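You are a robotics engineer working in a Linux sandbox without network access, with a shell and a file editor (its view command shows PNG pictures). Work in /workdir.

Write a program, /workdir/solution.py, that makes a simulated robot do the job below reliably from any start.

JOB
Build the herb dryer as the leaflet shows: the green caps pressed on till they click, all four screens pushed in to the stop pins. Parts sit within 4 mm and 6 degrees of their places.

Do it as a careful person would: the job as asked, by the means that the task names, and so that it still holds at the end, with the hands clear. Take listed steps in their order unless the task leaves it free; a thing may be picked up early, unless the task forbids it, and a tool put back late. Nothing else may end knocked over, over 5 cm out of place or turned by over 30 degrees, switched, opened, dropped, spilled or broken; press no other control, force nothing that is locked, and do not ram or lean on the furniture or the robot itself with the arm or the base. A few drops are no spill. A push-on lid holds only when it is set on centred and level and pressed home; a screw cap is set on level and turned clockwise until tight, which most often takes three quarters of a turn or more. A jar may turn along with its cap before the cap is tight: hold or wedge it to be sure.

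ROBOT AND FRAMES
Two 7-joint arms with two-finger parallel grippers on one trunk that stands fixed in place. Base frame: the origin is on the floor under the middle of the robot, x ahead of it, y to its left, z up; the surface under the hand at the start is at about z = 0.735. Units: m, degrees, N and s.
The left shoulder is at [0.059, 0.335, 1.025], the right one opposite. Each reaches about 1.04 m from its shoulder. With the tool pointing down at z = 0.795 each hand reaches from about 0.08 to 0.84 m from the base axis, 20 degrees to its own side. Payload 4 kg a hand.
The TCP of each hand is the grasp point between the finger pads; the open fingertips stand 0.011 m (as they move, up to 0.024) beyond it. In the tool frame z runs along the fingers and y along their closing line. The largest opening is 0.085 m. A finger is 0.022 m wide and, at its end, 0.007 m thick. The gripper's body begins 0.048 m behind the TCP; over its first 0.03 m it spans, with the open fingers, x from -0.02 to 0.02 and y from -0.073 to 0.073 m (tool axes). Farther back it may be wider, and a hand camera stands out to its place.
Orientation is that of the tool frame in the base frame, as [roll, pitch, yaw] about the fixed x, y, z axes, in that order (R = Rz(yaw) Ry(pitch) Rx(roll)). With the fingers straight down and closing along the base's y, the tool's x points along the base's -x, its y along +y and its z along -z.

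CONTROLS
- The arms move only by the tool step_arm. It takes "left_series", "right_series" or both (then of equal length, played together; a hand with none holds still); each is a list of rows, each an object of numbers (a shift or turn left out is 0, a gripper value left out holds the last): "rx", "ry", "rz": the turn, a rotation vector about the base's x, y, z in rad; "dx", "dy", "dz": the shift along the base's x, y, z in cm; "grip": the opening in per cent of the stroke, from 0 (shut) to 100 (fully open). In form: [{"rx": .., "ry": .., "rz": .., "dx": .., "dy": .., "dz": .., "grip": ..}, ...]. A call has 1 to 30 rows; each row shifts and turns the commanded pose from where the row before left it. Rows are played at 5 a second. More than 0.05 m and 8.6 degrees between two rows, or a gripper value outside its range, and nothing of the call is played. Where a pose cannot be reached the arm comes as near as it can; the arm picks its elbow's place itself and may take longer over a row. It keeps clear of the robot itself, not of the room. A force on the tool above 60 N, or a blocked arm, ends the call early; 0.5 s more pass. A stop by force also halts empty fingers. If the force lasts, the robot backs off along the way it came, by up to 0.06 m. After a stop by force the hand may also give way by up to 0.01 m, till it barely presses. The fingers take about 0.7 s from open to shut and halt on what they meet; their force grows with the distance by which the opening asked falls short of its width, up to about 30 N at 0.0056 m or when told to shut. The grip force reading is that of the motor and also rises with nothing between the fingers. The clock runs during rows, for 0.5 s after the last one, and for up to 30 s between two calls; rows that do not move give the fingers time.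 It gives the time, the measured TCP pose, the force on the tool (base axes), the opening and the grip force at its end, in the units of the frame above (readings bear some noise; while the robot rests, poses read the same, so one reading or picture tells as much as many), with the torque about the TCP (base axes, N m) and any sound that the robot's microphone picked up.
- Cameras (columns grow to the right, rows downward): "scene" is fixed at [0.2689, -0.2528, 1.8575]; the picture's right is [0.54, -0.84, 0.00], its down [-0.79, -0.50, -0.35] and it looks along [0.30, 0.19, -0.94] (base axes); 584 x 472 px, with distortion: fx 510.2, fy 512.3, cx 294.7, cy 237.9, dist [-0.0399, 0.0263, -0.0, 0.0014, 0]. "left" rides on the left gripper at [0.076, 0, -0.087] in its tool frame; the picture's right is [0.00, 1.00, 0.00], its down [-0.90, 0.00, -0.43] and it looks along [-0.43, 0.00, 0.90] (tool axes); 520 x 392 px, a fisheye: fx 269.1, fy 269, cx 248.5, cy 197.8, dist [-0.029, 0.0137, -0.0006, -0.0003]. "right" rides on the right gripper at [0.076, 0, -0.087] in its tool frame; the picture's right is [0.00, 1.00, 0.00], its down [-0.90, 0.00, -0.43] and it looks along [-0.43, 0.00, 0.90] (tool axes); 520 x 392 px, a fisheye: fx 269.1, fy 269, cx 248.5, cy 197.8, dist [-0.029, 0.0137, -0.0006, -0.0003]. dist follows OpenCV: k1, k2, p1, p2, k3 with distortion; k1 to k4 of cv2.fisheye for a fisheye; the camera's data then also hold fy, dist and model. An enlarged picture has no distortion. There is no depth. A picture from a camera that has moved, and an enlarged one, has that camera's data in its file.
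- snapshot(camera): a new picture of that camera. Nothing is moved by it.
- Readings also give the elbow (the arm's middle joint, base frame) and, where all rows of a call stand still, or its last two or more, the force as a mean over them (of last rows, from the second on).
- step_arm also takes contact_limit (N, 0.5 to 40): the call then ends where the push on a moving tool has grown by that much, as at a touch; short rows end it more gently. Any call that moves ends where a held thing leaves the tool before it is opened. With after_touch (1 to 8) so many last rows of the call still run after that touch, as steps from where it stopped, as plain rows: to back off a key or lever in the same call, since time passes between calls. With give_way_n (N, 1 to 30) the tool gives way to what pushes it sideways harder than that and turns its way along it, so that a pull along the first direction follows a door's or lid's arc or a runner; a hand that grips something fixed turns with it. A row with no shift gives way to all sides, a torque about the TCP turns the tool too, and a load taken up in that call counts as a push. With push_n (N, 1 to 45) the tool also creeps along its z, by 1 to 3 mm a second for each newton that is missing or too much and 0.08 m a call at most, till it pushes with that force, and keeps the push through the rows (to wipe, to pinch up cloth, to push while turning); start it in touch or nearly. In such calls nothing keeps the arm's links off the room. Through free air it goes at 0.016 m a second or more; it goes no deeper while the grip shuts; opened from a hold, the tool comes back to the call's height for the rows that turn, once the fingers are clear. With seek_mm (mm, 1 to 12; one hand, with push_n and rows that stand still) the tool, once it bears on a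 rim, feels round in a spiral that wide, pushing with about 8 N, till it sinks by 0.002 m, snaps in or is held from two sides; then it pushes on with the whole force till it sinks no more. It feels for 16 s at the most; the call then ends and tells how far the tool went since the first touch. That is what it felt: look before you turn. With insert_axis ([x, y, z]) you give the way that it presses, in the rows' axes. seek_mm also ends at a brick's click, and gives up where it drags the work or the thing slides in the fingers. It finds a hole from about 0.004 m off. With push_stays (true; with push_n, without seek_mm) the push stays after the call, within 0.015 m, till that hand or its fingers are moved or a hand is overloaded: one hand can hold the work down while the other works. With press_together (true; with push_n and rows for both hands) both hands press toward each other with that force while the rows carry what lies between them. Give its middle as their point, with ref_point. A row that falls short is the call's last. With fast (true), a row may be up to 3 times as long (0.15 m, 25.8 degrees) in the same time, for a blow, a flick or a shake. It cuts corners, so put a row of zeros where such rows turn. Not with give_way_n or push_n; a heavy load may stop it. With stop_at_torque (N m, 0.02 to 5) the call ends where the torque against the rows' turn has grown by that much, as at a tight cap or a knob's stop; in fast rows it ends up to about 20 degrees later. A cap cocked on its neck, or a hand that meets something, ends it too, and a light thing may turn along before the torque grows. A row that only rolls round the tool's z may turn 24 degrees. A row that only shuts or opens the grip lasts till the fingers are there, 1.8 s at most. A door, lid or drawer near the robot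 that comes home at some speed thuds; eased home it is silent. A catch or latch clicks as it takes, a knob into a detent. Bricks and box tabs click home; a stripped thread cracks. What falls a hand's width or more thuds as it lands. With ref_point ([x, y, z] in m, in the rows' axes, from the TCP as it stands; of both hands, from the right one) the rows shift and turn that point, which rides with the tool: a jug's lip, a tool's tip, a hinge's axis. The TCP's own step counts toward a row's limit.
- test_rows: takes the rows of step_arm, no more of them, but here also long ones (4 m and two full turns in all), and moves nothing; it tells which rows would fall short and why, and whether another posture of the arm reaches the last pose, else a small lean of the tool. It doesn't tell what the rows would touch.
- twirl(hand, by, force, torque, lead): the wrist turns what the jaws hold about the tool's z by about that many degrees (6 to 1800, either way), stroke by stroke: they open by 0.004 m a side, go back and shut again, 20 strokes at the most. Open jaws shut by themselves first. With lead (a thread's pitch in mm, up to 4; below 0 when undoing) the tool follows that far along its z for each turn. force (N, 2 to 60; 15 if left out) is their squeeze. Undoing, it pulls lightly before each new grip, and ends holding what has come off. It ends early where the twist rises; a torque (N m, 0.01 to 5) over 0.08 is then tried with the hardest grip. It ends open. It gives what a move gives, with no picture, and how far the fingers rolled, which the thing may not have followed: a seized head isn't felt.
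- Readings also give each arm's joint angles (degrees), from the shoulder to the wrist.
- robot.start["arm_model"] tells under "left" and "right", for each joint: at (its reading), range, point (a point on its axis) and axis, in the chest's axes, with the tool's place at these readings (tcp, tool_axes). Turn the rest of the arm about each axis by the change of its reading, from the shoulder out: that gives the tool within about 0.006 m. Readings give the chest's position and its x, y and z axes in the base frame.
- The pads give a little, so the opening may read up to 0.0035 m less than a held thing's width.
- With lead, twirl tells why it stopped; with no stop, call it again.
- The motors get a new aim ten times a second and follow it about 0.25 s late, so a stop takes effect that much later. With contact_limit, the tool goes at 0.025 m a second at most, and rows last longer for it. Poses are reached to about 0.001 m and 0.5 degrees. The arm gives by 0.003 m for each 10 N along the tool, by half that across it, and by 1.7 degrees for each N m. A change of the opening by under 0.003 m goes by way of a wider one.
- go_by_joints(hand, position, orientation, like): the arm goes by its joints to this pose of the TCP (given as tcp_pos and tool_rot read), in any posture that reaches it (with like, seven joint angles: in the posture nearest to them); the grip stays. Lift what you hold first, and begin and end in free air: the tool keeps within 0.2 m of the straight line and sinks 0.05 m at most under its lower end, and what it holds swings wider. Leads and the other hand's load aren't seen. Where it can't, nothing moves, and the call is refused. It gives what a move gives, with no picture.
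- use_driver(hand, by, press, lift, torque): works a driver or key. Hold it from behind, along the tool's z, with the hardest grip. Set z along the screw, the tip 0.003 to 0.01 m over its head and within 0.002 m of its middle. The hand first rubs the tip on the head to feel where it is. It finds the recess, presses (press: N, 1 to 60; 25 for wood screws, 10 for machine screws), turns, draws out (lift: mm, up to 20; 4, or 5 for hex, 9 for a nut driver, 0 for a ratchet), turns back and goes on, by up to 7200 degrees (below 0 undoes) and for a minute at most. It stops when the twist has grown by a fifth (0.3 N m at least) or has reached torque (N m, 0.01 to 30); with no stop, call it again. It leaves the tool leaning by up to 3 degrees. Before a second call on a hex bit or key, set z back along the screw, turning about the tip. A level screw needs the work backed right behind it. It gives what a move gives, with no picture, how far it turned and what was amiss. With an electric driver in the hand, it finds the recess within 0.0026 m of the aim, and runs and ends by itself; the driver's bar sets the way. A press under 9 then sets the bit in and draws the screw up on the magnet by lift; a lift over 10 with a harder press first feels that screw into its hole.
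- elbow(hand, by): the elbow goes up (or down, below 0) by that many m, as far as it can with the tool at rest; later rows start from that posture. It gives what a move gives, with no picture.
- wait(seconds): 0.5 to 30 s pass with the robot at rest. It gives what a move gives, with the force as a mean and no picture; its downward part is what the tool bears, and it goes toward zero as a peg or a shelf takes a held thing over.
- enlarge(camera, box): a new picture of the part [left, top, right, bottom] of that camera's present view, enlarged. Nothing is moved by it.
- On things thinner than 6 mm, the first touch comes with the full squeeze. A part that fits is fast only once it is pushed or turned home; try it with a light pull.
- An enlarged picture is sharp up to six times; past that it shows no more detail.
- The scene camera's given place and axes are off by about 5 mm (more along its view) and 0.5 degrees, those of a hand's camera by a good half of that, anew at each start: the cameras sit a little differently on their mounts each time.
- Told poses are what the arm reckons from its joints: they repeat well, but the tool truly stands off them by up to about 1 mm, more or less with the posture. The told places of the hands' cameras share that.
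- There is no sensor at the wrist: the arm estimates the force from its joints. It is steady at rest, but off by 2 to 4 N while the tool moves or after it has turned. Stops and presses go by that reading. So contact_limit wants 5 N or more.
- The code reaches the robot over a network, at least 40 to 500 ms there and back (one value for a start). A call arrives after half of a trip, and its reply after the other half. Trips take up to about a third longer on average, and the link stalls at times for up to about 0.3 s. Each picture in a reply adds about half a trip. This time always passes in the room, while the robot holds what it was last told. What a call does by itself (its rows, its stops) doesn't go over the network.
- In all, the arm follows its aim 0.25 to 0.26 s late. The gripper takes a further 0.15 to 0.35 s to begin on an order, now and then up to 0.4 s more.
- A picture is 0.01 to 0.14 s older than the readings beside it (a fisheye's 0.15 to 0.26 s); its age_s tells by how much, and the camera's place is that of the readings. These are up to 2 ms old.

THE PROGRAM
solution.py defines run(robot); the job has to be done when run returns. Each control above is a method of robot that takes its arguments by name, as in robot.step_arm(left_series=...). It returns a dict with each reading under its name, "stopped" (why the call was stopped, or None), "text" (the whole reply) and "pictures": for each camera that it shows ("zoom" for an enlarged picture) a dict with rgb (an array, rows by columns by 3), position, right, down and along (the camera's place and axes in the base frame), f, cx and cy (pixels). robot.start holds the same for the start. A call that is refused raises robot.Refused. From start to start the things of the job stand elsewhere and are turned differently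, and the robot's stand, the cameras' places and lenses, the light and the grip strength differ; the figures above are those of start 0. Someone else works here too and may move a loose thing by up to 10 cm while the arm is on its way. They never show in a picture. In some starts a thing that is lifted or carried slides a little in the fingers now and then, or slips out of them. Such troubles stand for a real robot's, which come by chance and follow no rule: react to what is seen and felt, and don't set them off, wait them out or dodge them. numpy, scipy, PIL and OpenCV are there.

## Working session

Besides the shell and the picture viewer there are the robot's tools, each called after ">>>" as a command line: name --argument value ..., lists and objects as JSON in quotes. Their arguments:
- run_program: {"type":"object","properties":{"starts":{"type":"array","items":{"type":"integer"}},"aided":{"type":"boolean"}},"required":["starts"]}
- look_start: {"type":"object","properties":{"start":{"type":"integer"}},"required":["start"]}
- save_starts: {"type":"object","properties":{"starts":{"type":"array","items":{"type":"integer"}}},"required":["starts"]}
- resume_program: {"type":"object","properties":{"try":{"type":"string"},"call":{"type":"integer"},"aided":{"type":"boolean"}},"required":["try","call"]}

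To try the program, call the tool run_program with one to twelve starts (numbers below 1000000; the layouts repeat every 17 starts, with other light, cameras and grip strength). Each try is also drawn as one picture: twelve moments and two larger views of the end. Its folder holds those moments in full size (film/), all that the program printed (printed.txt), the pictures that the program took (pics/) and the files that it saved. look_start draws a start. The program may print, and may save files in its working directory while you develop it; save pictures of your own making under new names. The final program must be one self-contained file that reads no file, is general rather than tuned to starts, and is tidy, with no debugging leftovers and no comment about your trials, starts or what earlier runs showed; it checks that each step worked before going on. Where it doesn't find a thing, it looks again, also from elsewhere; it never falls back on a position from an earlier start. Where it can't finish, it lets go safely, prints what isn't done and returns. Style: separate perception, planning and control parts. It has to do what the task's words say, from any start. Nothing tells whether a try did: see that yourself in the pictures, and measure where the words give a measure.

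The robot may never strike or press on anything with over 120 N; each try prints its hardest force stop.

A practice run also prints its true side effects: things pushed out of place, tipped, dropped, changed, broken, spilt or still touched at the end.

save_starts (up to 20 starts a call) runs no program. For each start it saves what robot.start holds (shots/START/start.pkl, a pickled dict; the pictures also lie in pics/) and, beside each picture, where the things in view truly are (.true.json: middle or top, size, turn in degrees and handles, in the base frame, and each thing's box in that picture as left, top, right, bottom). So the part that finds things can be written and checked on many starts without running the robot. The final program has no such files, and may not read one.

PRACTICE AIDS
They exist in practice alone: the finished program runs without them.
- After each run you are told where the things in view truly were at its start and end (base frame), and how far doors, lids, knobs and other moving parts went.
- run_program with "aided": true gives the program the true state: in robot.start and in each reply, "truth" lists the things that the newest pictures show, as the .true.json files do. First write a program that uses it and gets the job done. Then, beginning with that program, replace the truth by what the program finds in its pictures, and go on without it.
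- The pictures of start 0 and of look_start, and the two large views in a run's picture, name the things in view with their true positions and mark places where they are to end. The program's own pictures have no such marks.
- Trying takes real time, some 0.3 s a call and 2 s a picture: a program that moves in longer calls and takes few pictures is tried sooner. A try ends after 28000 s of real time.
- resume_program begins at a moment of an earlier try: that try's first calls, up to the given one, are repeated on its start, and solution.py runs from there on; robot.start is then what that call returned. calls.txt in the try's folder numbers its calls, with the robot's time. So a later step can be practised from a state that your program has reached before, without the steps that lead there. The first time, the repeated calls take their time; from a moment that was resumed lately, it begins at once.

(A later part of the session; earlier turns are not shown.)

```bash
cd /workdir && cat src/g_steps.py src/f_arm.py
```

```text
# ======================================================================================
# The job
# ======================================================================================

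# An opening on a part's way to its seat: how far from the seat the part is when it enters, the
# points of the part that enter, and the bodies that form the opening.
Gate = namedtuple("Gate", "distance lead guides")


class Step:
    """The fitting of one part. It goes to its seat along a straight way, against `direction`.

    standoff: how far before a gate it is lined up; probe: how far it is put in before that is
    checked; slack: how far its `mark` may end from its place (mm, along the base's axes); guides:
    the bodies that fix the seat; part: the body that sits there once the step is done."""

    direction, standoff, probe = UP, 7 * MM, 6 * MM
    mark, slack = (0, 0, 0), (3, 3, 2.5)

    def __init__(self, name, base):
        self.name, self.base, self.part = name, base, None

    @property
    def way(self):
        """From the seat to where the part is well clear of its guides."""
        return (self.gates()[0].distance + max(self.standoff, 18 * MM)) * self.direction

    def before_seat(self, distance):
        return shift(*distance * self.direction) @ self.seat()

    def held_at(self, distance):
        """How the part is to be held at this distance from its seat."""
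        return self.before_seat(distance)

    def surroundings(self, gate, radius):
        """Points around a gate's opening and around the lead of the part that waits before it."""
        leads = np.vstack([apply(self.held_at(gate.distance + ahead), gate.lead)
                           for ahead in (MM, self.standoff)])
        return (leads[:, None] + ring(0, 0, 0, radius, 4)[1:]).reshape(-1, 3)

    def offset(self, part):
        return apply(part.pose, self.mark) - apply(self.seat(), self.mark)

    def distance_left(self, part, gate=None):
        """How far the part, or its lead for a gate, has still to go."""
        if gate is None:
            return self.offset(part) @ self.direction
        entering = self.held_at(gate.distance)
        pose = Body(self.shape, entering).nearest_twin(part.pose)
        return gate.distance + np.max((apply(pose, gate.lead) - apply(entering, gate.lead))
                                      @ self.direction)

    def is_entered(self, part):
        """Whether the part is somewhere between its first gate and its seat."""
        distance = np.clip(self.distance_left(part), 0, self.gates()[0].distance)
        return part.is_near(self.before_seat(distance), 12, 12)

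    def is_seated(self, part):
        offset = self.offset(part) @ self.base.pose[:3, :3]
        return np.all(np.abs(offset) / MM < self.slack) and part.is_near(self.seat(), 12, 6)

    def resting_pose(self, part):
        """The seated part's pose, rid of what is only an error of measurement."""
        return self.seat()


class FrameStep(Step):
    """A frame tends to lean toward its runners. Set against the slot's inner wall, it cannot."""

    shape, probe, slack = FRAME, 5 * MM, (3.5, 3.5, 3.5)

    def __init__(self, name, base, side):
        super().__init__(name, base)
        self.side, self.guides = side, [base]

    def gates(self):
        return [Gate(SLOT_DEPTH, [(-0.06, 0, 0), (0.06, 0, 0)], self.guides)]

    def seat(self):
        return (self.base.pose @ shift(0, 0.081 * self.side, -SLOT_DEPTH)
                @ turn("z", 90 + 90 * self.side))

    def held_at(self, distance):
        at_wall = shift(y=2.5 * MM) @ turn("x", 1.1) if distance < 10 * MM else LEVEL
        return self.before_seat(distance) @ at_wall

    def resting_pose(self, part):
        x, y, _ = apply(inv(self.seat()) @ part.pose, (0, 0, 0.18))
        return self.seat() @ along((x, 0, 0), np.array([0, y, 0.18]))

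    def point(self, x, z):
        """A point in the fitted frame's middle plane; x counts toward the rear of the dryer."""
        return apply(self.part.pose, np.array([-self.side * x, 0, z]) * MM)


class RailStep(Step):
    """A rail is hooked aslant over the right dowel, which it then draws along till its other hole
    is over the left one."""

    shape, slack = RAIL, (3.5, 3.5, 3)

    def __init__(self, name, base, frames, x):
        super().__init__(name, base)
        self.frames, self.x = frames, x

    @property
    def guides(self):
        return [frame.part for frame in self.frames]

    def gates(self):
        return [Gate((22.3 - 7 * frame.side) * MM, [(0, 0.081 * frame.side, -0.006)], [frame.part])
                for frame in self.frames]

    def seat(self):
        right, left = (frame.point(self.x, 170.7) for frame in self.frames)
        return shift(*(right + left) / 2) @ turn("z", heading(left - right) - 90)

    def held_at(self, distance):
        pose = self.before_seat(distance)
        if distance < 8 * MM:
            return pose @ shift(y=-(inv(self.base.pose) @ pose)[1, 3])
        frame = self.frames[0 if distance > 23 * MM else 1]
        x, y, _ = apply(inv(pose), frame.point(self.x, 185))
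        return pose @ shift(x, y - 0.081 * frame.side) @ turn("x", 5)

    def resting_pose(self, part):
        pose = Body(RAIL, self.seat()).nearest_twin(part.pose)
        return shift(*pose[:2, 3], self.seat()[2, 3]) @ turn("z", heading(pose[:, 1]) - 90)


class CapStep(Step):
    shape, standoff, probe = CAP, 24 * MM, 5 * MM

    def __init__(self, name, base, frame, rail):
        super().__init__(name, base)
        self.frame, self.rail = frame, rail

    @property
    def guides(self):
        return [self.frame.part, self.rail.part]

    def gates(self):
        return [Gate(10.3 * MM, [(0, 0, -0.009)], [self.frame.part])]

    def seat(self):
        return shift(*self.frame.point(self.rail.x, 185.7))


class PinStep(Step):
    shape, standoff, mark, slack = PIN, 10 * MM, (0, 0, 0.183), (5, 5, 4)

    def __init__(self, name, base, rail, side):
        super().__init__(name, base)
        self.rail, self.side = rail, side

    @property
    def guides(self):
        return [self.rail.part]

    def holes(self):
        lower = apply(self.base.pose, (0.048, 0.035 * self.side, 0))
        return lower, apply(self.rail.part.pose, (0, 0.035 * self.side, 0.006))

    @property
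    def direction(self):
        lower, upper = self.holes()
        return unit(upper - lower)

    def gates(self):
        return [Gate(175 * MM, [(0, 0, 0)], self.guides), Gate(16.3 * MM, [(0, 0, 0)], [self.base])]

    def seat(self):
        return along(self.holes()[1], self.direction) @ shift(z=-0.175)


class ScreenStep(Step):
    """A screen is carried in just above its runners and let down on them near the pins."""

    shape, standoff, probe = SCREEN, 10 * MM, 25 * MM

    def __init__(self, name, base, frames, height):
        super().__init__(name, base)
        self.frames, self.height = frames, height

    @property
    def guides(self):
        return [frame.part for frame in self.frames]

    @property
    def direction(self):
        return -self.base.pose[:3, 0]

    def gates(self):
        return [Gate(105 * MM, [(0.05, y, 0.016) for y in (-0.065, 0.065)], self.guides)]

    def seat(self):
        middle = np.mean([frame.point(0, self.height) for frame in self.frames], axis=0)
        _, y, z = apply(inv(self.base.pose), middle)
        return self.base.pose @ shift(-5 * MM, y, z)

    def held_at(self, distance):
        return shift(z=(3 if distance > 10 * MM else 0.5) * MM) @ self.before_seat(distance)


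def assembly_steps(base):
    """The steps in the order of the leaflet."""
    sides = {"right": -1, "left": 1}
    frames = [FrameStep(f"{name} side frame", base, side) for name, side in sides.items()]
    rails = [RailStep(f"{name} rail", base, frames, x)
             for name, x in (("rear", 48.2), ("front", -48.2))]
    caps = [CapStep(f"{name} cap of the {rail.name}", base, frame, rail)
            for rail in rails for name, frame in zip(sides, frames)]
    pins = [PinStep(f"{name} stop pin", base, rails[0], side) for name, side in sides.items()]
    screens = [ScreenStep(f"screen {number}", base, frames, height)
               for number, height in enumerate(RUNNER_TOPS, 1)]
    return frames + rails + caps + pins + screens


# ======================================================================================
# Control
# ======================================================================================

class Arm:
    """Moves one arm, works its gripper and takes pictures with its camera. A part that it holds
    is its load; the load's pose follows the tool. `mount` and `bias` correct the told pose of the
    camera and the told place of the hand; `trim` does so for the pictures of one spot."""

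    TOUCH = 7.0

    def __init__(self, robot, hand):
        start = robot.start
        self.robot, self.hand = robot, hand
        self.kinematics = Kinematics(start["arm_model"][hand], np.array(start["chest position"]))
        self.first_picture = start["pictures"][hand]
        self.board_tint = wood_tint(self.first_picture["rgb"])
        self.mount = self.bias = self.trim = LEVEL
        self.other, self.clicks = None, 0
        self.load, self.load_width = None, 0.0
        self._read(start)
        self.aim = self.pose[:3, 3]

    @property
    def body(self):
        return Body(gripper(self.gap), self.pose)

    def _read(self, reply):
        pose = (self.bias @ shift(*reply[f"{self.hand}_tcp_pos"])
                @ turn("xyz", reply[f"{self.hand}_tool_rot"]))
        if self.load:
            self.load.pose = pose @ inv(self.pose) @ self.load.pose
        self.pose, self.reply = pose, reply
        self.joints = np.array(reply[f"{self.hand}_joint angles"], float)
        self.gap = reply[f"{self.hand}_finger_gap"]

    def _ask(self, control, **arguments):
        try:
            reply = getattr(self.robot, control)(**arguments)
        except self.robot.Refused as refusal:
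            raise Refusal(f"the {self.hand} arm refused a call ({refusal})") from None
        self.clicks += bool(re.search("heard.*(snap|click)", reply["text"]))
        return reply

    def _call(self, control, **arguments):
        """Makes one move and tells whether it ran to its end."""
        self._read(self._ask(control, **arguments))
        if self.reply["stopped"]:
            self.aim = self.pose[:3, 3]
        if self.load and self.gap < self.load_width - 4 * MM:
            name, self.load = self.load.shape.name, None
            raise Setback(f"the {name} left the fingers")
        return not self.reply["stopped"]

    def _play(self, rows, **options):
        return self._call("step_arm", **{f"{self.hand}_series": rows}, **options)

    def swing_to(self, joints):
        """Goes to a posture by the joints, in shorter swings if the robot refuses a long one."""
        pose, sweep = self.kinematics.forward(joints)[0], np.abs(joints - self.joints).max()
        try:
            arrived = self._call("go_by_joints", hand=self.hand, position=pose[:3, 3].tolist(),
                                 orientation=roll_pitch_yaw(pose).tolist(), like=joints.tolist())
        except Refusal:
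            if sweep < 25:
                self.kinematics.refused.append((joints, 0.8 * sweep))
                raise
            self.swing_to((self.joints + joints) / 2)
            self.swing_to(joints)
            return
        if not arrived:
            raise Setback(f"the {self.hand} arm was stopped: {self.reply['stopped']}")
        self.aim, self.trim = (self.bias @ pose)[:3, 3], LEVEL

    def slide_to(self, pose, limit=None, pace=10 * MM):
        """Goes straight to a pose, by `pace` a row, and tells whether it got there before the push
        on the tool grew by the limit. Steps count from the aim, as the readings jitter about it."""
        step = np.r_[pose[:3, 3] - self.aim, step_between(self.pose, pose)[3:]]
        count = int(max(norm(step[:3]) / pace, norm(step[3:]) / np.radians(4))) + 1
        values = step / count * (100, 100, 100, 1, 1, 1)
        row = dict(zip(("dx", "dy", "dz", "rx", "ry", "rz"), values.tolist()))
        options = {"contact_limit": limit} if limit else {}
        for played in range(0, count, 30):
            if not self._play([row] * min(30, count - played), **options):
                return False
        self.aim = pose[:3, 3] + 0.25 * np.clip(self.pose[:3, 3] - pose[:3, 3], -MM, MM)
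        return True

    def feel_to(self, pose, pace=3 * MM, limit=TOUCH):
        """Like slide_to, but it gives up only at a touch that is felt twice at the same place.
        Tells whether the tool got there: a light touch just holds it back."""
        last = np.inf
        while not self.slide_to(pose, limit, pace) and self.way_to(pose) < last - 1.5 * MM:
            last = self.way_to(pose)
        return self.way_to(pose) < 2.5 * MM

    def way_to(self, pose):
        return norm(pose[:3, 3] - self.pose[:3, 3])

    def tool_for(self, pose):
        """The tool's pose that puts the load at the given pose."""
        return self.load.nearest_twin(pose) @ inv(self.load.pose) @ self.pose

    def set_gap(self, gap):
        self._play([{"grip": float(np.clip(100 * gap / 0.085, 0, 100))}])

    def grab(self, part, width):
        opening = self.gap
        self.set_gap(0)
        self._call("wait", seconds=0.5)
        if not -3.5 * MM < self.gap - width < 2.5 * MM:
            self.let_go(opening)
            raise Setback(f"the fingers did not close on the {part.shape.name}")
        self.load, self.load_width = part, self.gap

    def let_go(self, opening):
        """Takes the push off the tool, opens the fingers and draws them back."""
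        self.load = None
        if norm(self.aim - self.pose[:3, 3]) > MM:
            self.slide_to(self.pose)
        self.set_gap(opening)
        self.slide_to(self.pose @ shift(z=-APPROACH))

    def view_of(self, picture):
        told = shift(*picture["position"])
        axes = np.array([picture["right"], picture["down"], picture["along"]]).T
        told[:3, :3] = Rotation.from_matrix(axes).as_matrix()
        return View(picture, self.trim @ self.bias @ told @ self.mount, self.body, self.board_tint)

    def wide_view(self):
        self._call("wait", seconds=0.5)
        return self.view_of(self._ask("snapshot", camera=self.hand)["pictures"][self.hand])

    def close_views(self, *groups):
        """An enlarged view of each group of points that needs a closer one than the one before."""
        self._call("wait", seconds=0.5)
        lens = View(self.first_picture, self.pose @ CAMERA @ self.mount, None, None)
        views, last = [], np.inf
        for points in groups:
            pixels = np.clip(lens.project(points), 0, lens.size)
            half = np.clip(np.ptp(pixels, axis=0).max() / 2 + 14, 45, lens.size[1] / 2)
            middle = np.clip((pixels.min(0) + pixels.max(0)) / 2, half, lens.size - half)
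            if half < 0.55 * last:
                box, last = np.r_[middle - half, middle + half].astype(int).tolist(), half
                reply = self._ask("enlarge", camera=self.hand, box=box)
                views.append(self.view_of(reply["pictures"]["zoom"]))
        return views
```

```bash
cd /workdir && cat src/a_geometry.py
```

```text
"""Builds the herb dryer: side frames, top rails, caps, stop pins, then the four screens.

The file has five parts: geometry (poses and the shapes of the kit), perception (finding and
measuring parts in the hand cameras), planning (grasps, postures, free paths), control (moving
one arm) and the job itself. Poses are 4 x 4 matrices in the robot's base frame, lengths are in
metres and angles in degrees; only the tables of shapes are in millimetres.
"""
import functools
import itertools
import re
from collections import namedtuple

import cv2
import numpy as np
from scipy.optimize import least_squares
from scipy.sparse.csgraph import dijkstra
from scipy.spatial.transform import Rotation

# ======================================================================================
# Geometry
# ======================================================================================

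MM = 0.001
UP = np.array([0.0, 0.0, 1.0])
LEVEL = np.eye(4)
HANDS = ("left", "right")
TABLE_HEIGHT = 0.735


def norm(v):
    return np.linalg.norm(v, axis=-1)


def unit(v):
    return v / np.maximum(norm(v), 1e-12)[..., None]


def shift(x=0.0, y=0.0, z=0.0):
    pose = np.eye(4)
    pose[:3, 3] = x, y, z
    return pose


def turn(axes, degrees):
    pose = np.eye(4)
    pose[:3, :3] = Rotation.from_euler(axes, degrees, degrees=True).as_matrix()
    return pose


def inv(pose):
    return np.linalg.inv(pose)


def apply(pose, points):
    """Maps points by one pose, or a list of points by each pose of a stack."""
    offset = pose[:3, 3] if pose.ndim == 2 else pose[..., None, :3, 3]
    return np.asarray(points, float) @ np.swapaxes(pose[..., :3, :3], -1, -2) + offset


def from_twist(twist):
    """The pose for a shift and a rotation vector (rad), given as six numbers."""
    pose = shift(*twist[:3])
    pose[:3, :3] = Rotation.from_rotvec(twist[3:]).as_matrix()
    return pose


def to_twist(pose):
    return np.r_[pose[:3, 3], Rotation.from_matrix(pose[:3, :3]).as_rotvec()]


def step_between(start, end):
    """The shift and the rotation vector, in base axes, that lead from one pose to another."""
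    spin = Rotation.from_matrix(end[:3, :3] @ start[:3, :3].T).as_rotvec()
    return np.r_[end[:3, 3] - start[:3, 3], spin]


def stepped(pose, step):
    """The pose after such a step."""
    result = from_twist(step) @ pose
    result[:3, 3] = pose[:3, 3] + step[:3]
    return result


def angle_between(a, b):
    return np.degrees(np.arccos(np.clip(np.sum(unit(a) * unit(b), axis=-1), -1, 1)))


def heading(v):
    return np.degrees(np.arctan2(v[1], v[0]))


def roll_pitch_yaw(pose):
    yaw = heading(pose[:, 0])
    rest = turn("z", -yaw) @ pose
    return np.array([heading((rest[1, 1], -rest[1, 2])), heading((rest[0, 0], -rest[2, 0])), yaw])


def along(point, axis):
    """A pose at the point whose z runs along the axis."""
    tilt = angle_between(axis, UP)
    return shift(*point) @ turn("ZYZ", [heading(axis), tilt, -heading(axis)])


def ring(x, y, z, radius, count=48):
    a = np.linspace(0, 2 * np.pi, count + 1)
    return np.c_[x + radius * np.cos(a), y + radius * np.sin(a), np.full(count + 1, float(z))]


def rectangle(x0, x1, y0, y1, z):
    return [(x0, y0, z), (x1, y0, z), (x1, y1, z), (x0, y1, z), (x0, y0, z)]


def lathe(x, y, profile):
    """The vertices of a turned piece with the given (radius, height) profile."""
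    return np.vstack([ring(x, y, z, radius) for radius, z in profile])


def fillet(radius, z, size):
    """The profile of a rounded rim: an upper one for a size above 0, else a lower one."""
    return [(radius - abs(size) * (1 - np.cos(a)), z - size * (1 - np.sin(a)))
            for a in np.linspace(0, np.pi / 2, 6)]


class Shape:
    """A rigid form.

    Its volume is made of boxes (x0, x1, y0, y1, z0, z1) and upright rods (x, y, z0, z1, radius).
    It is recognised by sharp edges, by the outlines of round pieces and by the colours at points
    inside it. It can lie in the attitudes of `rests` and is the same after each of `twins`."""

    def __init__(self, name, boxes=(), rods=(), edges=(), rounds=(), colours=None, rests=(LEVEL,),
                 twins=(LEVEL,)):
        self.name, self.rests, self.twins = name, rests, np.asarray(twins)
        self.boxes = np.array(boxes, float).reshape(-1, 3, 2) * MM
        self.rods = np.array(rods, float).reshape(-1, 5) * MM
        segments = [pair for line in edges for pair in zip(line[:-1], line[1:])]
        self.segments = np.array(segments, float).reshape(-1, 2, 3) * MM
        self.rounds = [np.array(vertices, float) * MM for vertices in rounds]
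        self.colours = {name: np.array(at, float) * MM for name, at in (colours or {}).items()}
        bounds = np.array([*self.boxes, *[[(x - r, x + r), (y - r, y + r), (z0, z1)]
                                          for x, y, z0, z1, r in self.rods]])
        self.corners = np.array([corner for box in bounds for corner in itertools.product(*box)])
        self.low, self.high = self.corners.min(0), self.corners.max(0)
        self.middle, self.radius = (self.low + self.high) / 2, norm(self.high - self.low) / 2

    def surface(self):
        """Points on the volume's skin, closer together on small pieces."""
        def span(a, b):
            return np.linspace(a, b, int(np.ceil((b - a) / (10 * MM) + 0.5)) + 1)

        points = []
        for box in self.boxes:
            grid = np.stack(np.meshgrid(*[span(*ends) for ends in box]), -1).reshape(-1, 3)
            points.append(grid[np.isclose(grid[..., None], box).any((1, 2))])
        for x, y, z0, z1, radius in self.rods:
            count = max(12, int(2 * np.pi * radius / (10 * MM)))
            points += [ring(x, y, z, radius, count)[1:] for z in span(z0, z1)]
        return np.vstack(points)

    def lying(self, rest):
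        """The pose in which it lies on the plane z = 0, with its middle over the origin."""
        x, y, _ = apply(rest, self.middle)
        return shift(-x, -y, -apply(rest, self.surface)[:, 2].min()) @ rest

    def distance(self, points):
        """The signed distance of each point from the volume."""
        gaps = [np.abs(points - box.mean(1)) - np.ptp(box, axis=1) / 2 for box in self.boxes]
        gaps += [np.c_[norm(points[:, :2] - (x, y)) - radius,
                       np.abs(points[:, 2] - (z0 + z1) / 2) - (z1 - z0) / 2]
                 for x, y, z0, z1, radius in self.rods]
        return np.min([norm(np.maximum(g, 0)) + np.minimum(g.max(1), 0) for g in gaps], axis=0)

    def hides(self, points, eye, own=False, skin=0.25 * MM):
        """Tells for each point whether its line of sight to the eye runs through the volume.
        The shape's own points are not hidden by the piece that they lie in."""
        ray = eye - points + 1e-12
        crossings = []
        for box in self.boxes:
            t = (box + (skin, -skin) - points[..., None]) / ray[..., None]
            crossings.append((t.min(2).max(1), t.max(2).min(1)))
        for x, y, z0, z1, radius in self.rods:
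            t = (np.array([z0 + skin, z1 - skin]) - points[:, 2:]) / ray[:, 2:]
            offset, speed = points[:, :2] - (x, y), norm(ray[:, :2])
            nearest = -np.sum(offset * ray[:, :2], axis=1) / speed ** 2
            miss = norm(offset + nearest[:, None] * ray[:, :2])
            half = np.sqrt(np.maximum((radius - skin) ** 2 - miss ** 2, 0)) / speed
            crossings.append((np.maximum(t.min(1), nearest - half),
                              np.minimum(t.max(1), nearest + half)))
        return np.any([((enter if own else leave) > 0) & (enter < leave) & (leave < 1)
                       for enter, leave in crossings], axis=0)

    def outline(self, eye):
        """The line segments that can show as edges from the eye."""
        segments = [self.segments]
        for vertices in self.rounds:
            local = apply(inv(along(eye, vertices.mean(0) - eye)), vertices)
            flat = (1000 * local[:, :2] / local[:, 2:]).astype(np.float32)
            corners = vertices[cv2.convexHull(flat, returnPoints=False)[:, 0]]
            segments.append(np.stack([corners, np.roll(corners, -1, axis=0)], axis=1))
        return np.vstack(segments)


class Body:
    """A shape at a pose."""

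    def __init__(self, shape, pose):
        self.shape, self.pose = shape, pose

    @property
    def middle(self):
        return apply(self.pose, self.shape.middle)

    @property
    def surface(self):
        return apply(self.pose, self.shape.surface)

    def distance(self, points, horizon):
        """The signed distance of each point from the body, up to the horizon."""
        local = apply(inv(self.pose), points)
        near = np.all((local > self.shape.low - horizon) & (local < self.shape.high + horizon), -1)
        distances = np.full(near.shape, float(horizon))
        if near.any():
            distances[near] = np.minimum(self.shape.distance(local[near]), horizon)
        return distances

    def nearest_twin(self, pose):
        """Of all poses that look like the given one, that which is nearest to the body's own."""
        if self.shape.twins is ROUND:
            relative = inv(self.pose) @ pose
            return self.pose @ along(relative[:3, 3], relative[:3, 2])
        return max(pose @ self.shape.twins, key=lambda twin: np.trace(inv(self.pose) @ twin))

    def is_near(self, pose, mm, degrees):
        twin = self.nearest_twin(pose)
        return (norm(apply(twin, self.shape.middle) - self.middle) < mm * MM
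                and norm(step_between(self.pose, twin)[3:]) < np.radians(degrees))

    def hides(self, points, eye, own=False):
        return self.shape.hides(apply(inv(self.pose), points), apply(inv(self.pose), eye), own)

    def edge_points(self, eye, spacing, within=None, most=1200):
        """Evenly spaced points on the edges that face the eye, and the edges' directions.
        `within` tells which points are wanted at all."""
        ends = apply(self.pose, self.shape.outline(apply(inv(self.pose), eye)))
        runs = ends[:, 1] - ends[:, 0]
        spans = np.r_[0, np.cumsum(norm(np.cross(runs, unit(ends.mean(1) - eye))) + 1e-9)]
        place = np.interp(np.arange(0.3 * MM, spans[-1], spacing), spans, np.arange(len(spans)))
        index = place.astype(int)
        points = ends[index, 0] + (place - index)[:, None] * runs[index]
        chosen = np.flatnonzero(within(points)) if within else np.arange(len(points))
        chosen = chosen[::len(chosen) // most + 1]
        chosen = chosen[~self.hides(points[chosen], eye, own=True)]
        return points[chosen], unit(runs[index[chosen]])


def bodies_near(bodies, points, horizon):
    """Those of the bodies that come within the horizon of the points' bounding box."""
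    coordinates = np.ascontiguousarray(points.reshape(-1, 3).T)
    low, high = coordinates.min(1) - horizon, coordinates.max(1) + horizon
    corners = [apply(body.pose, body.shape.corners) for body in bodies]
    return [body for body, at in zip(bodies, corners)
            if np.all(at.min(0) < high) and np.all(at.max(0) > low)]


ROUND = np.array([turn("z", angle) for angle in range(0, 360, 15)])


# The base's frame lies in the middle of its top face, with x from the label to the pin holes.
BASE = Shape(
    "base", boxes=[(-78, 78, -110, 110, -26, 0)],
    edges=[rectangle(-78, 78, -110, 110, 0), rectangle(-61, 61, 76, 86, 0),
           rectangle(-61, 61, -86, -76, 0), ring(48, 35, 0, 5), ring(48, -35, 0, 5)],
    colours={"brown": list(itertools.product((-70, 0, 70), (-100, -50, 0, 50, 100), (-1,)))})
SLOT_DEPTH = 18 * MM

# The work board with its holders, the table and the wall are given in the base's frame.
BOARD = Shape("work board", boxes=[(-210, 90, -400, 400, -35, -26)])
HOLDERS = Shape("holders", boxes=[(-41, 61, y - 5, y + 5, -26, -7) for y in (-350, -330, 330, 350)]
                + [(-119, -91, y - 14, y + 14, -26, 19) for y in (-340, 340)])
TABLE = Shape("table", boxes=[(-250, 550, -570, 630, -200, -35)])
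WALL = Shape("wall", boxes=[(-1000, 550, 615, 900, -200, 1200)])
TRUNK = Shape("trunk", boxes=[(-150, 150, -450, 450, 600, 750)],
              rods=[(-50, 0, 700, 2000, 50), (59, -335, 700, 1080, 55), (59, 335, 700, 1080, 55)])
LINK = Shape("link", rods=[(0, 0, -50, 370, 60)])

# The leaflet stands on the middle of its lower edge and leans back.
LEAFLET = Shape(
    "leaflet", boxes=[(0, 30, -210, 210, 0, 300)], rests=[turn("y", 30)],
    edges=[[(0, -210, 150), (0, -210, 0), (0, 210, 0), (0, 210, 150)]],
    colours={"white": [(0, y, z) for y in range(-200, 201, 50) for z in (8, 20)]})

# A side frame stands on its origin, with the runners toward its +y.
RUNNER_TOPS = (27.5, 59.5, 91.5, 123.5)
FRAME = Shape(
    "side frame",
    boxes=[(-60, 60, -4.5, 4.5, 0, 29), (-60, 60, -4.5, 4.5, 143, 164.7),
           (-60, -38.2, -4.5, 4.5, 0, 164.7), (38.2, 60, -4.5, 4.5, 0, 164.7)]
    + [(-x, x, 4, 13.5, z - 6, z - drop) for z in RUNNER_TOPS for x, drop in ((60, 3), (52, 0))],
    rods=[(x, 0, 164, 186, 4) for x in (-48.2, 48.2)],
    edges=[[(-x, y, z0), (-x, y, z1), (x, y, z1), (x, y, z0), (-x, y, z0)]
           for y in (-4.45, 4.45) for x, z0, z1 in ((60, 0, 164.7), (38.2, 29, 143))]
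    + [[(x, -4.5, z), (x, 4.5, z)] for x in (-60, 60) for z in (0, 164.7)]
    + [rectangle(-60, 60, 4.5, 13.5, z - 6) for z in RUNNER_TOPS]
    + [[(-60, 13.5, z - 6), (-60, 13.5, z - 3), (-52, 13.5, z), (52, 13.5, z), (60, 13.5, z - 3),
        (60, 13.5, z - 6)] for z in RUNNER_TOPS]
    + [[(-60, 13.5, z - 3), (-60, 4.5, z - 3), (-52, 4.5, z), (52, 4.5, z), (60, 4.5, z - 3),
        (60, 13.5, z - 3)] for z in RUNNER_TOPS]
    + [ring(x, 0, 187, 2.5) for x in (-48.2, 48.2)],
    rounds=[lathe(x, 0, [(4, 164.8), (4, 184.7), (2.5, 187)]) for x in (-48.2, 48.2)],
    colours={"yellow": [(x, 0, z) for x in (-49, 49) for z in (12, 40, 72, 104, 150)],
             "brown": [(0, 9, z - 3) for z in RUNNER_TOPS[1:]]},
    rests=[turn("x", 90), turn("x", -90)])

# A rail's origin is its middle; it runs along y.
RAIL = Shape(
    "top rail", boxes=[(-10, 10, -98, 98, -6, 6)],
    edges=[rectangle(-10, 10, -98, 98, z) for z in (-6, 6)]
    + [[(x, y, -6), (x, y, 6)] for x in (-10, 10) for y in (-98, 98)]
    + [ring(0, y, z, 5.1) for y in (-81, -35, 35, 81) for z in (-6, 6)],
    colours={"brown": [(0, y, 0) for y in (-92, -65, -50, -15, 15, 50, 65, 92)]},
    rests=[LEVEL, turn("y", 90)], twins=[LEVEL] + [turn(axis, 180) for axis in "xyz"])

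# A cap's origin is its middle; its mouth faces -z.
CAP = Shape(
    "green cap", rods=[(0, 0, -9, 9, 9.5)], edges=[ring(0, 0, -9, 4.8)],
    rounds=[lathe(0, 0, fillet(9.5, -9, -0.5) + fillet(9.5, 9, 2))],
    colours={"green": ring(0, 0, 0, 5.5, 6)[1:]},
    rests=[LEVEL, turn("y", 90), turn("y", 180)], twins=ROUND)

# A pin's origin is its tip.
PIN = Shape(
    "stop pin", rods=[(0, 0, 0, 176, 3.5), (0, 0, 175, 191, 9)],
    rounds=[lathe(0, 0, [(2, 0), (3.5, 3), (3.5, 175)]),
            lathe(0, 0, [(9, 175)] + fillet(9, 191, 2))],
    colours={"red": ring(0, 0, 183, 4, 4)[1:]}, rests=[turn("y", 88.2)], twins=ROUND)

# A screen's origin is the middle of its underside; the handle points along -x.
SCREEN_RIM = [(-50, -72), (-42, -75), (42, -75), (50, -72), (50, 72), (42, 75), (-42, 75),
              (-50, 72), (-50, -72)]
SCREEN = Shape(
    "screen",
    boxes=[(-50, -41, -72, 72, 0, 16), (41, 50, -72, 72, 0, 16), (-43, 43, -75, -66, 0, 16),
           (-43, 43, 66, 75, 0, 16), (-43, 43, -68, 68, 0, 2), (-74, -49, -8.5, 8.5, 0, 16)],
    edges=[[(x, y, z) for x, y in SCREEN_RIM] for z in (0, 16)]
    + [rectangle(-41, 41, -66, 66, 16)],
    rounds=[np.vstack([lathe(x, y, fillet(1.5, 0, -1.5) + fillet(1.5, 16, 1.5))[::3]
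                       for x in (-72.5, -51.5) for y in (-7, 7)])],
    colours={"yellow": [(x, y, 8) for x in (-45.5, 45.5) for y in (-55, -25, 25, 55)]
             + [(x, y, 8) for x in (-25, 25) for y in (-70.5, 70.5)], "brown": [(-62, 0, 8)]},
    rests=[LEVEL, turn("x", 180), turn("y", 90)])

KIT = {FRAME: 2, PIN: 2, SCREEN: 4, RAIL: 2, CAP: 4}
IN_HOLDERS = {
    FRAME: [shift(0.01, 0, -0.026) @ turn("z", yaw) @ shift(y=-0.34) for yaw in (0, 180)],
    PIN: [shift(-0.105, y, -0.026) for y in (-0.34, 0.34)]}

# The hand camera in the tool frame, and the line of sight that passes well clear of the fingers.
CAMERA = shift(0.076, 0, -0.0865) @ turn("YZ", [-25.5, 90])
SIGHT = CAMERA @ turn("x", 13)


def fingertip(gap):
    """How far the fingertips stand beyond the TCP at this opening."""
    return np.sqrt(0.05715 ** 2 - (gap / 2 - 0.005) ** 2) - 0.033


@functools.lru_cache(maxsize=None)
def gripper_shape(gap_mm):
    """The hand with its cameras and the wrist, in the tool frame."""
    half, tip = gap_mm / 2, fingertip(gap_mm * MM) / MM
    finger = [(11, half, half + 7, tip - 38, tip), (11, half + 6, half + 14, tip - 38, tip - 6),
              (18, half, half + 31, tip - 52, tip - 32),
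              (19, min(half, 14), max(half + 32, 56), -50, tip - 50)]
    return Shape(
        "gripper",
        boxes=[(-x, x, *sorted((side * y0, side * y1)), z0, z1)
               for side in (-1, 1) for x, y0, y1, z0, z1 in finger]
        + [(-20, 20, -73, 73, -95, -48), (60, 98, -15, 15, -116, -76), (35, 62, -8, 8, -125, -100),
           (35, 80, -48, 48, -162, -128), (-57, -32, -15, 15, -120, -77)],
        rods=[(0, 0, -270, -88, 38)])


def gripper(gap):
    return gripper_shape(int(round(np.clip(gap / MM, 0, 85))))
```

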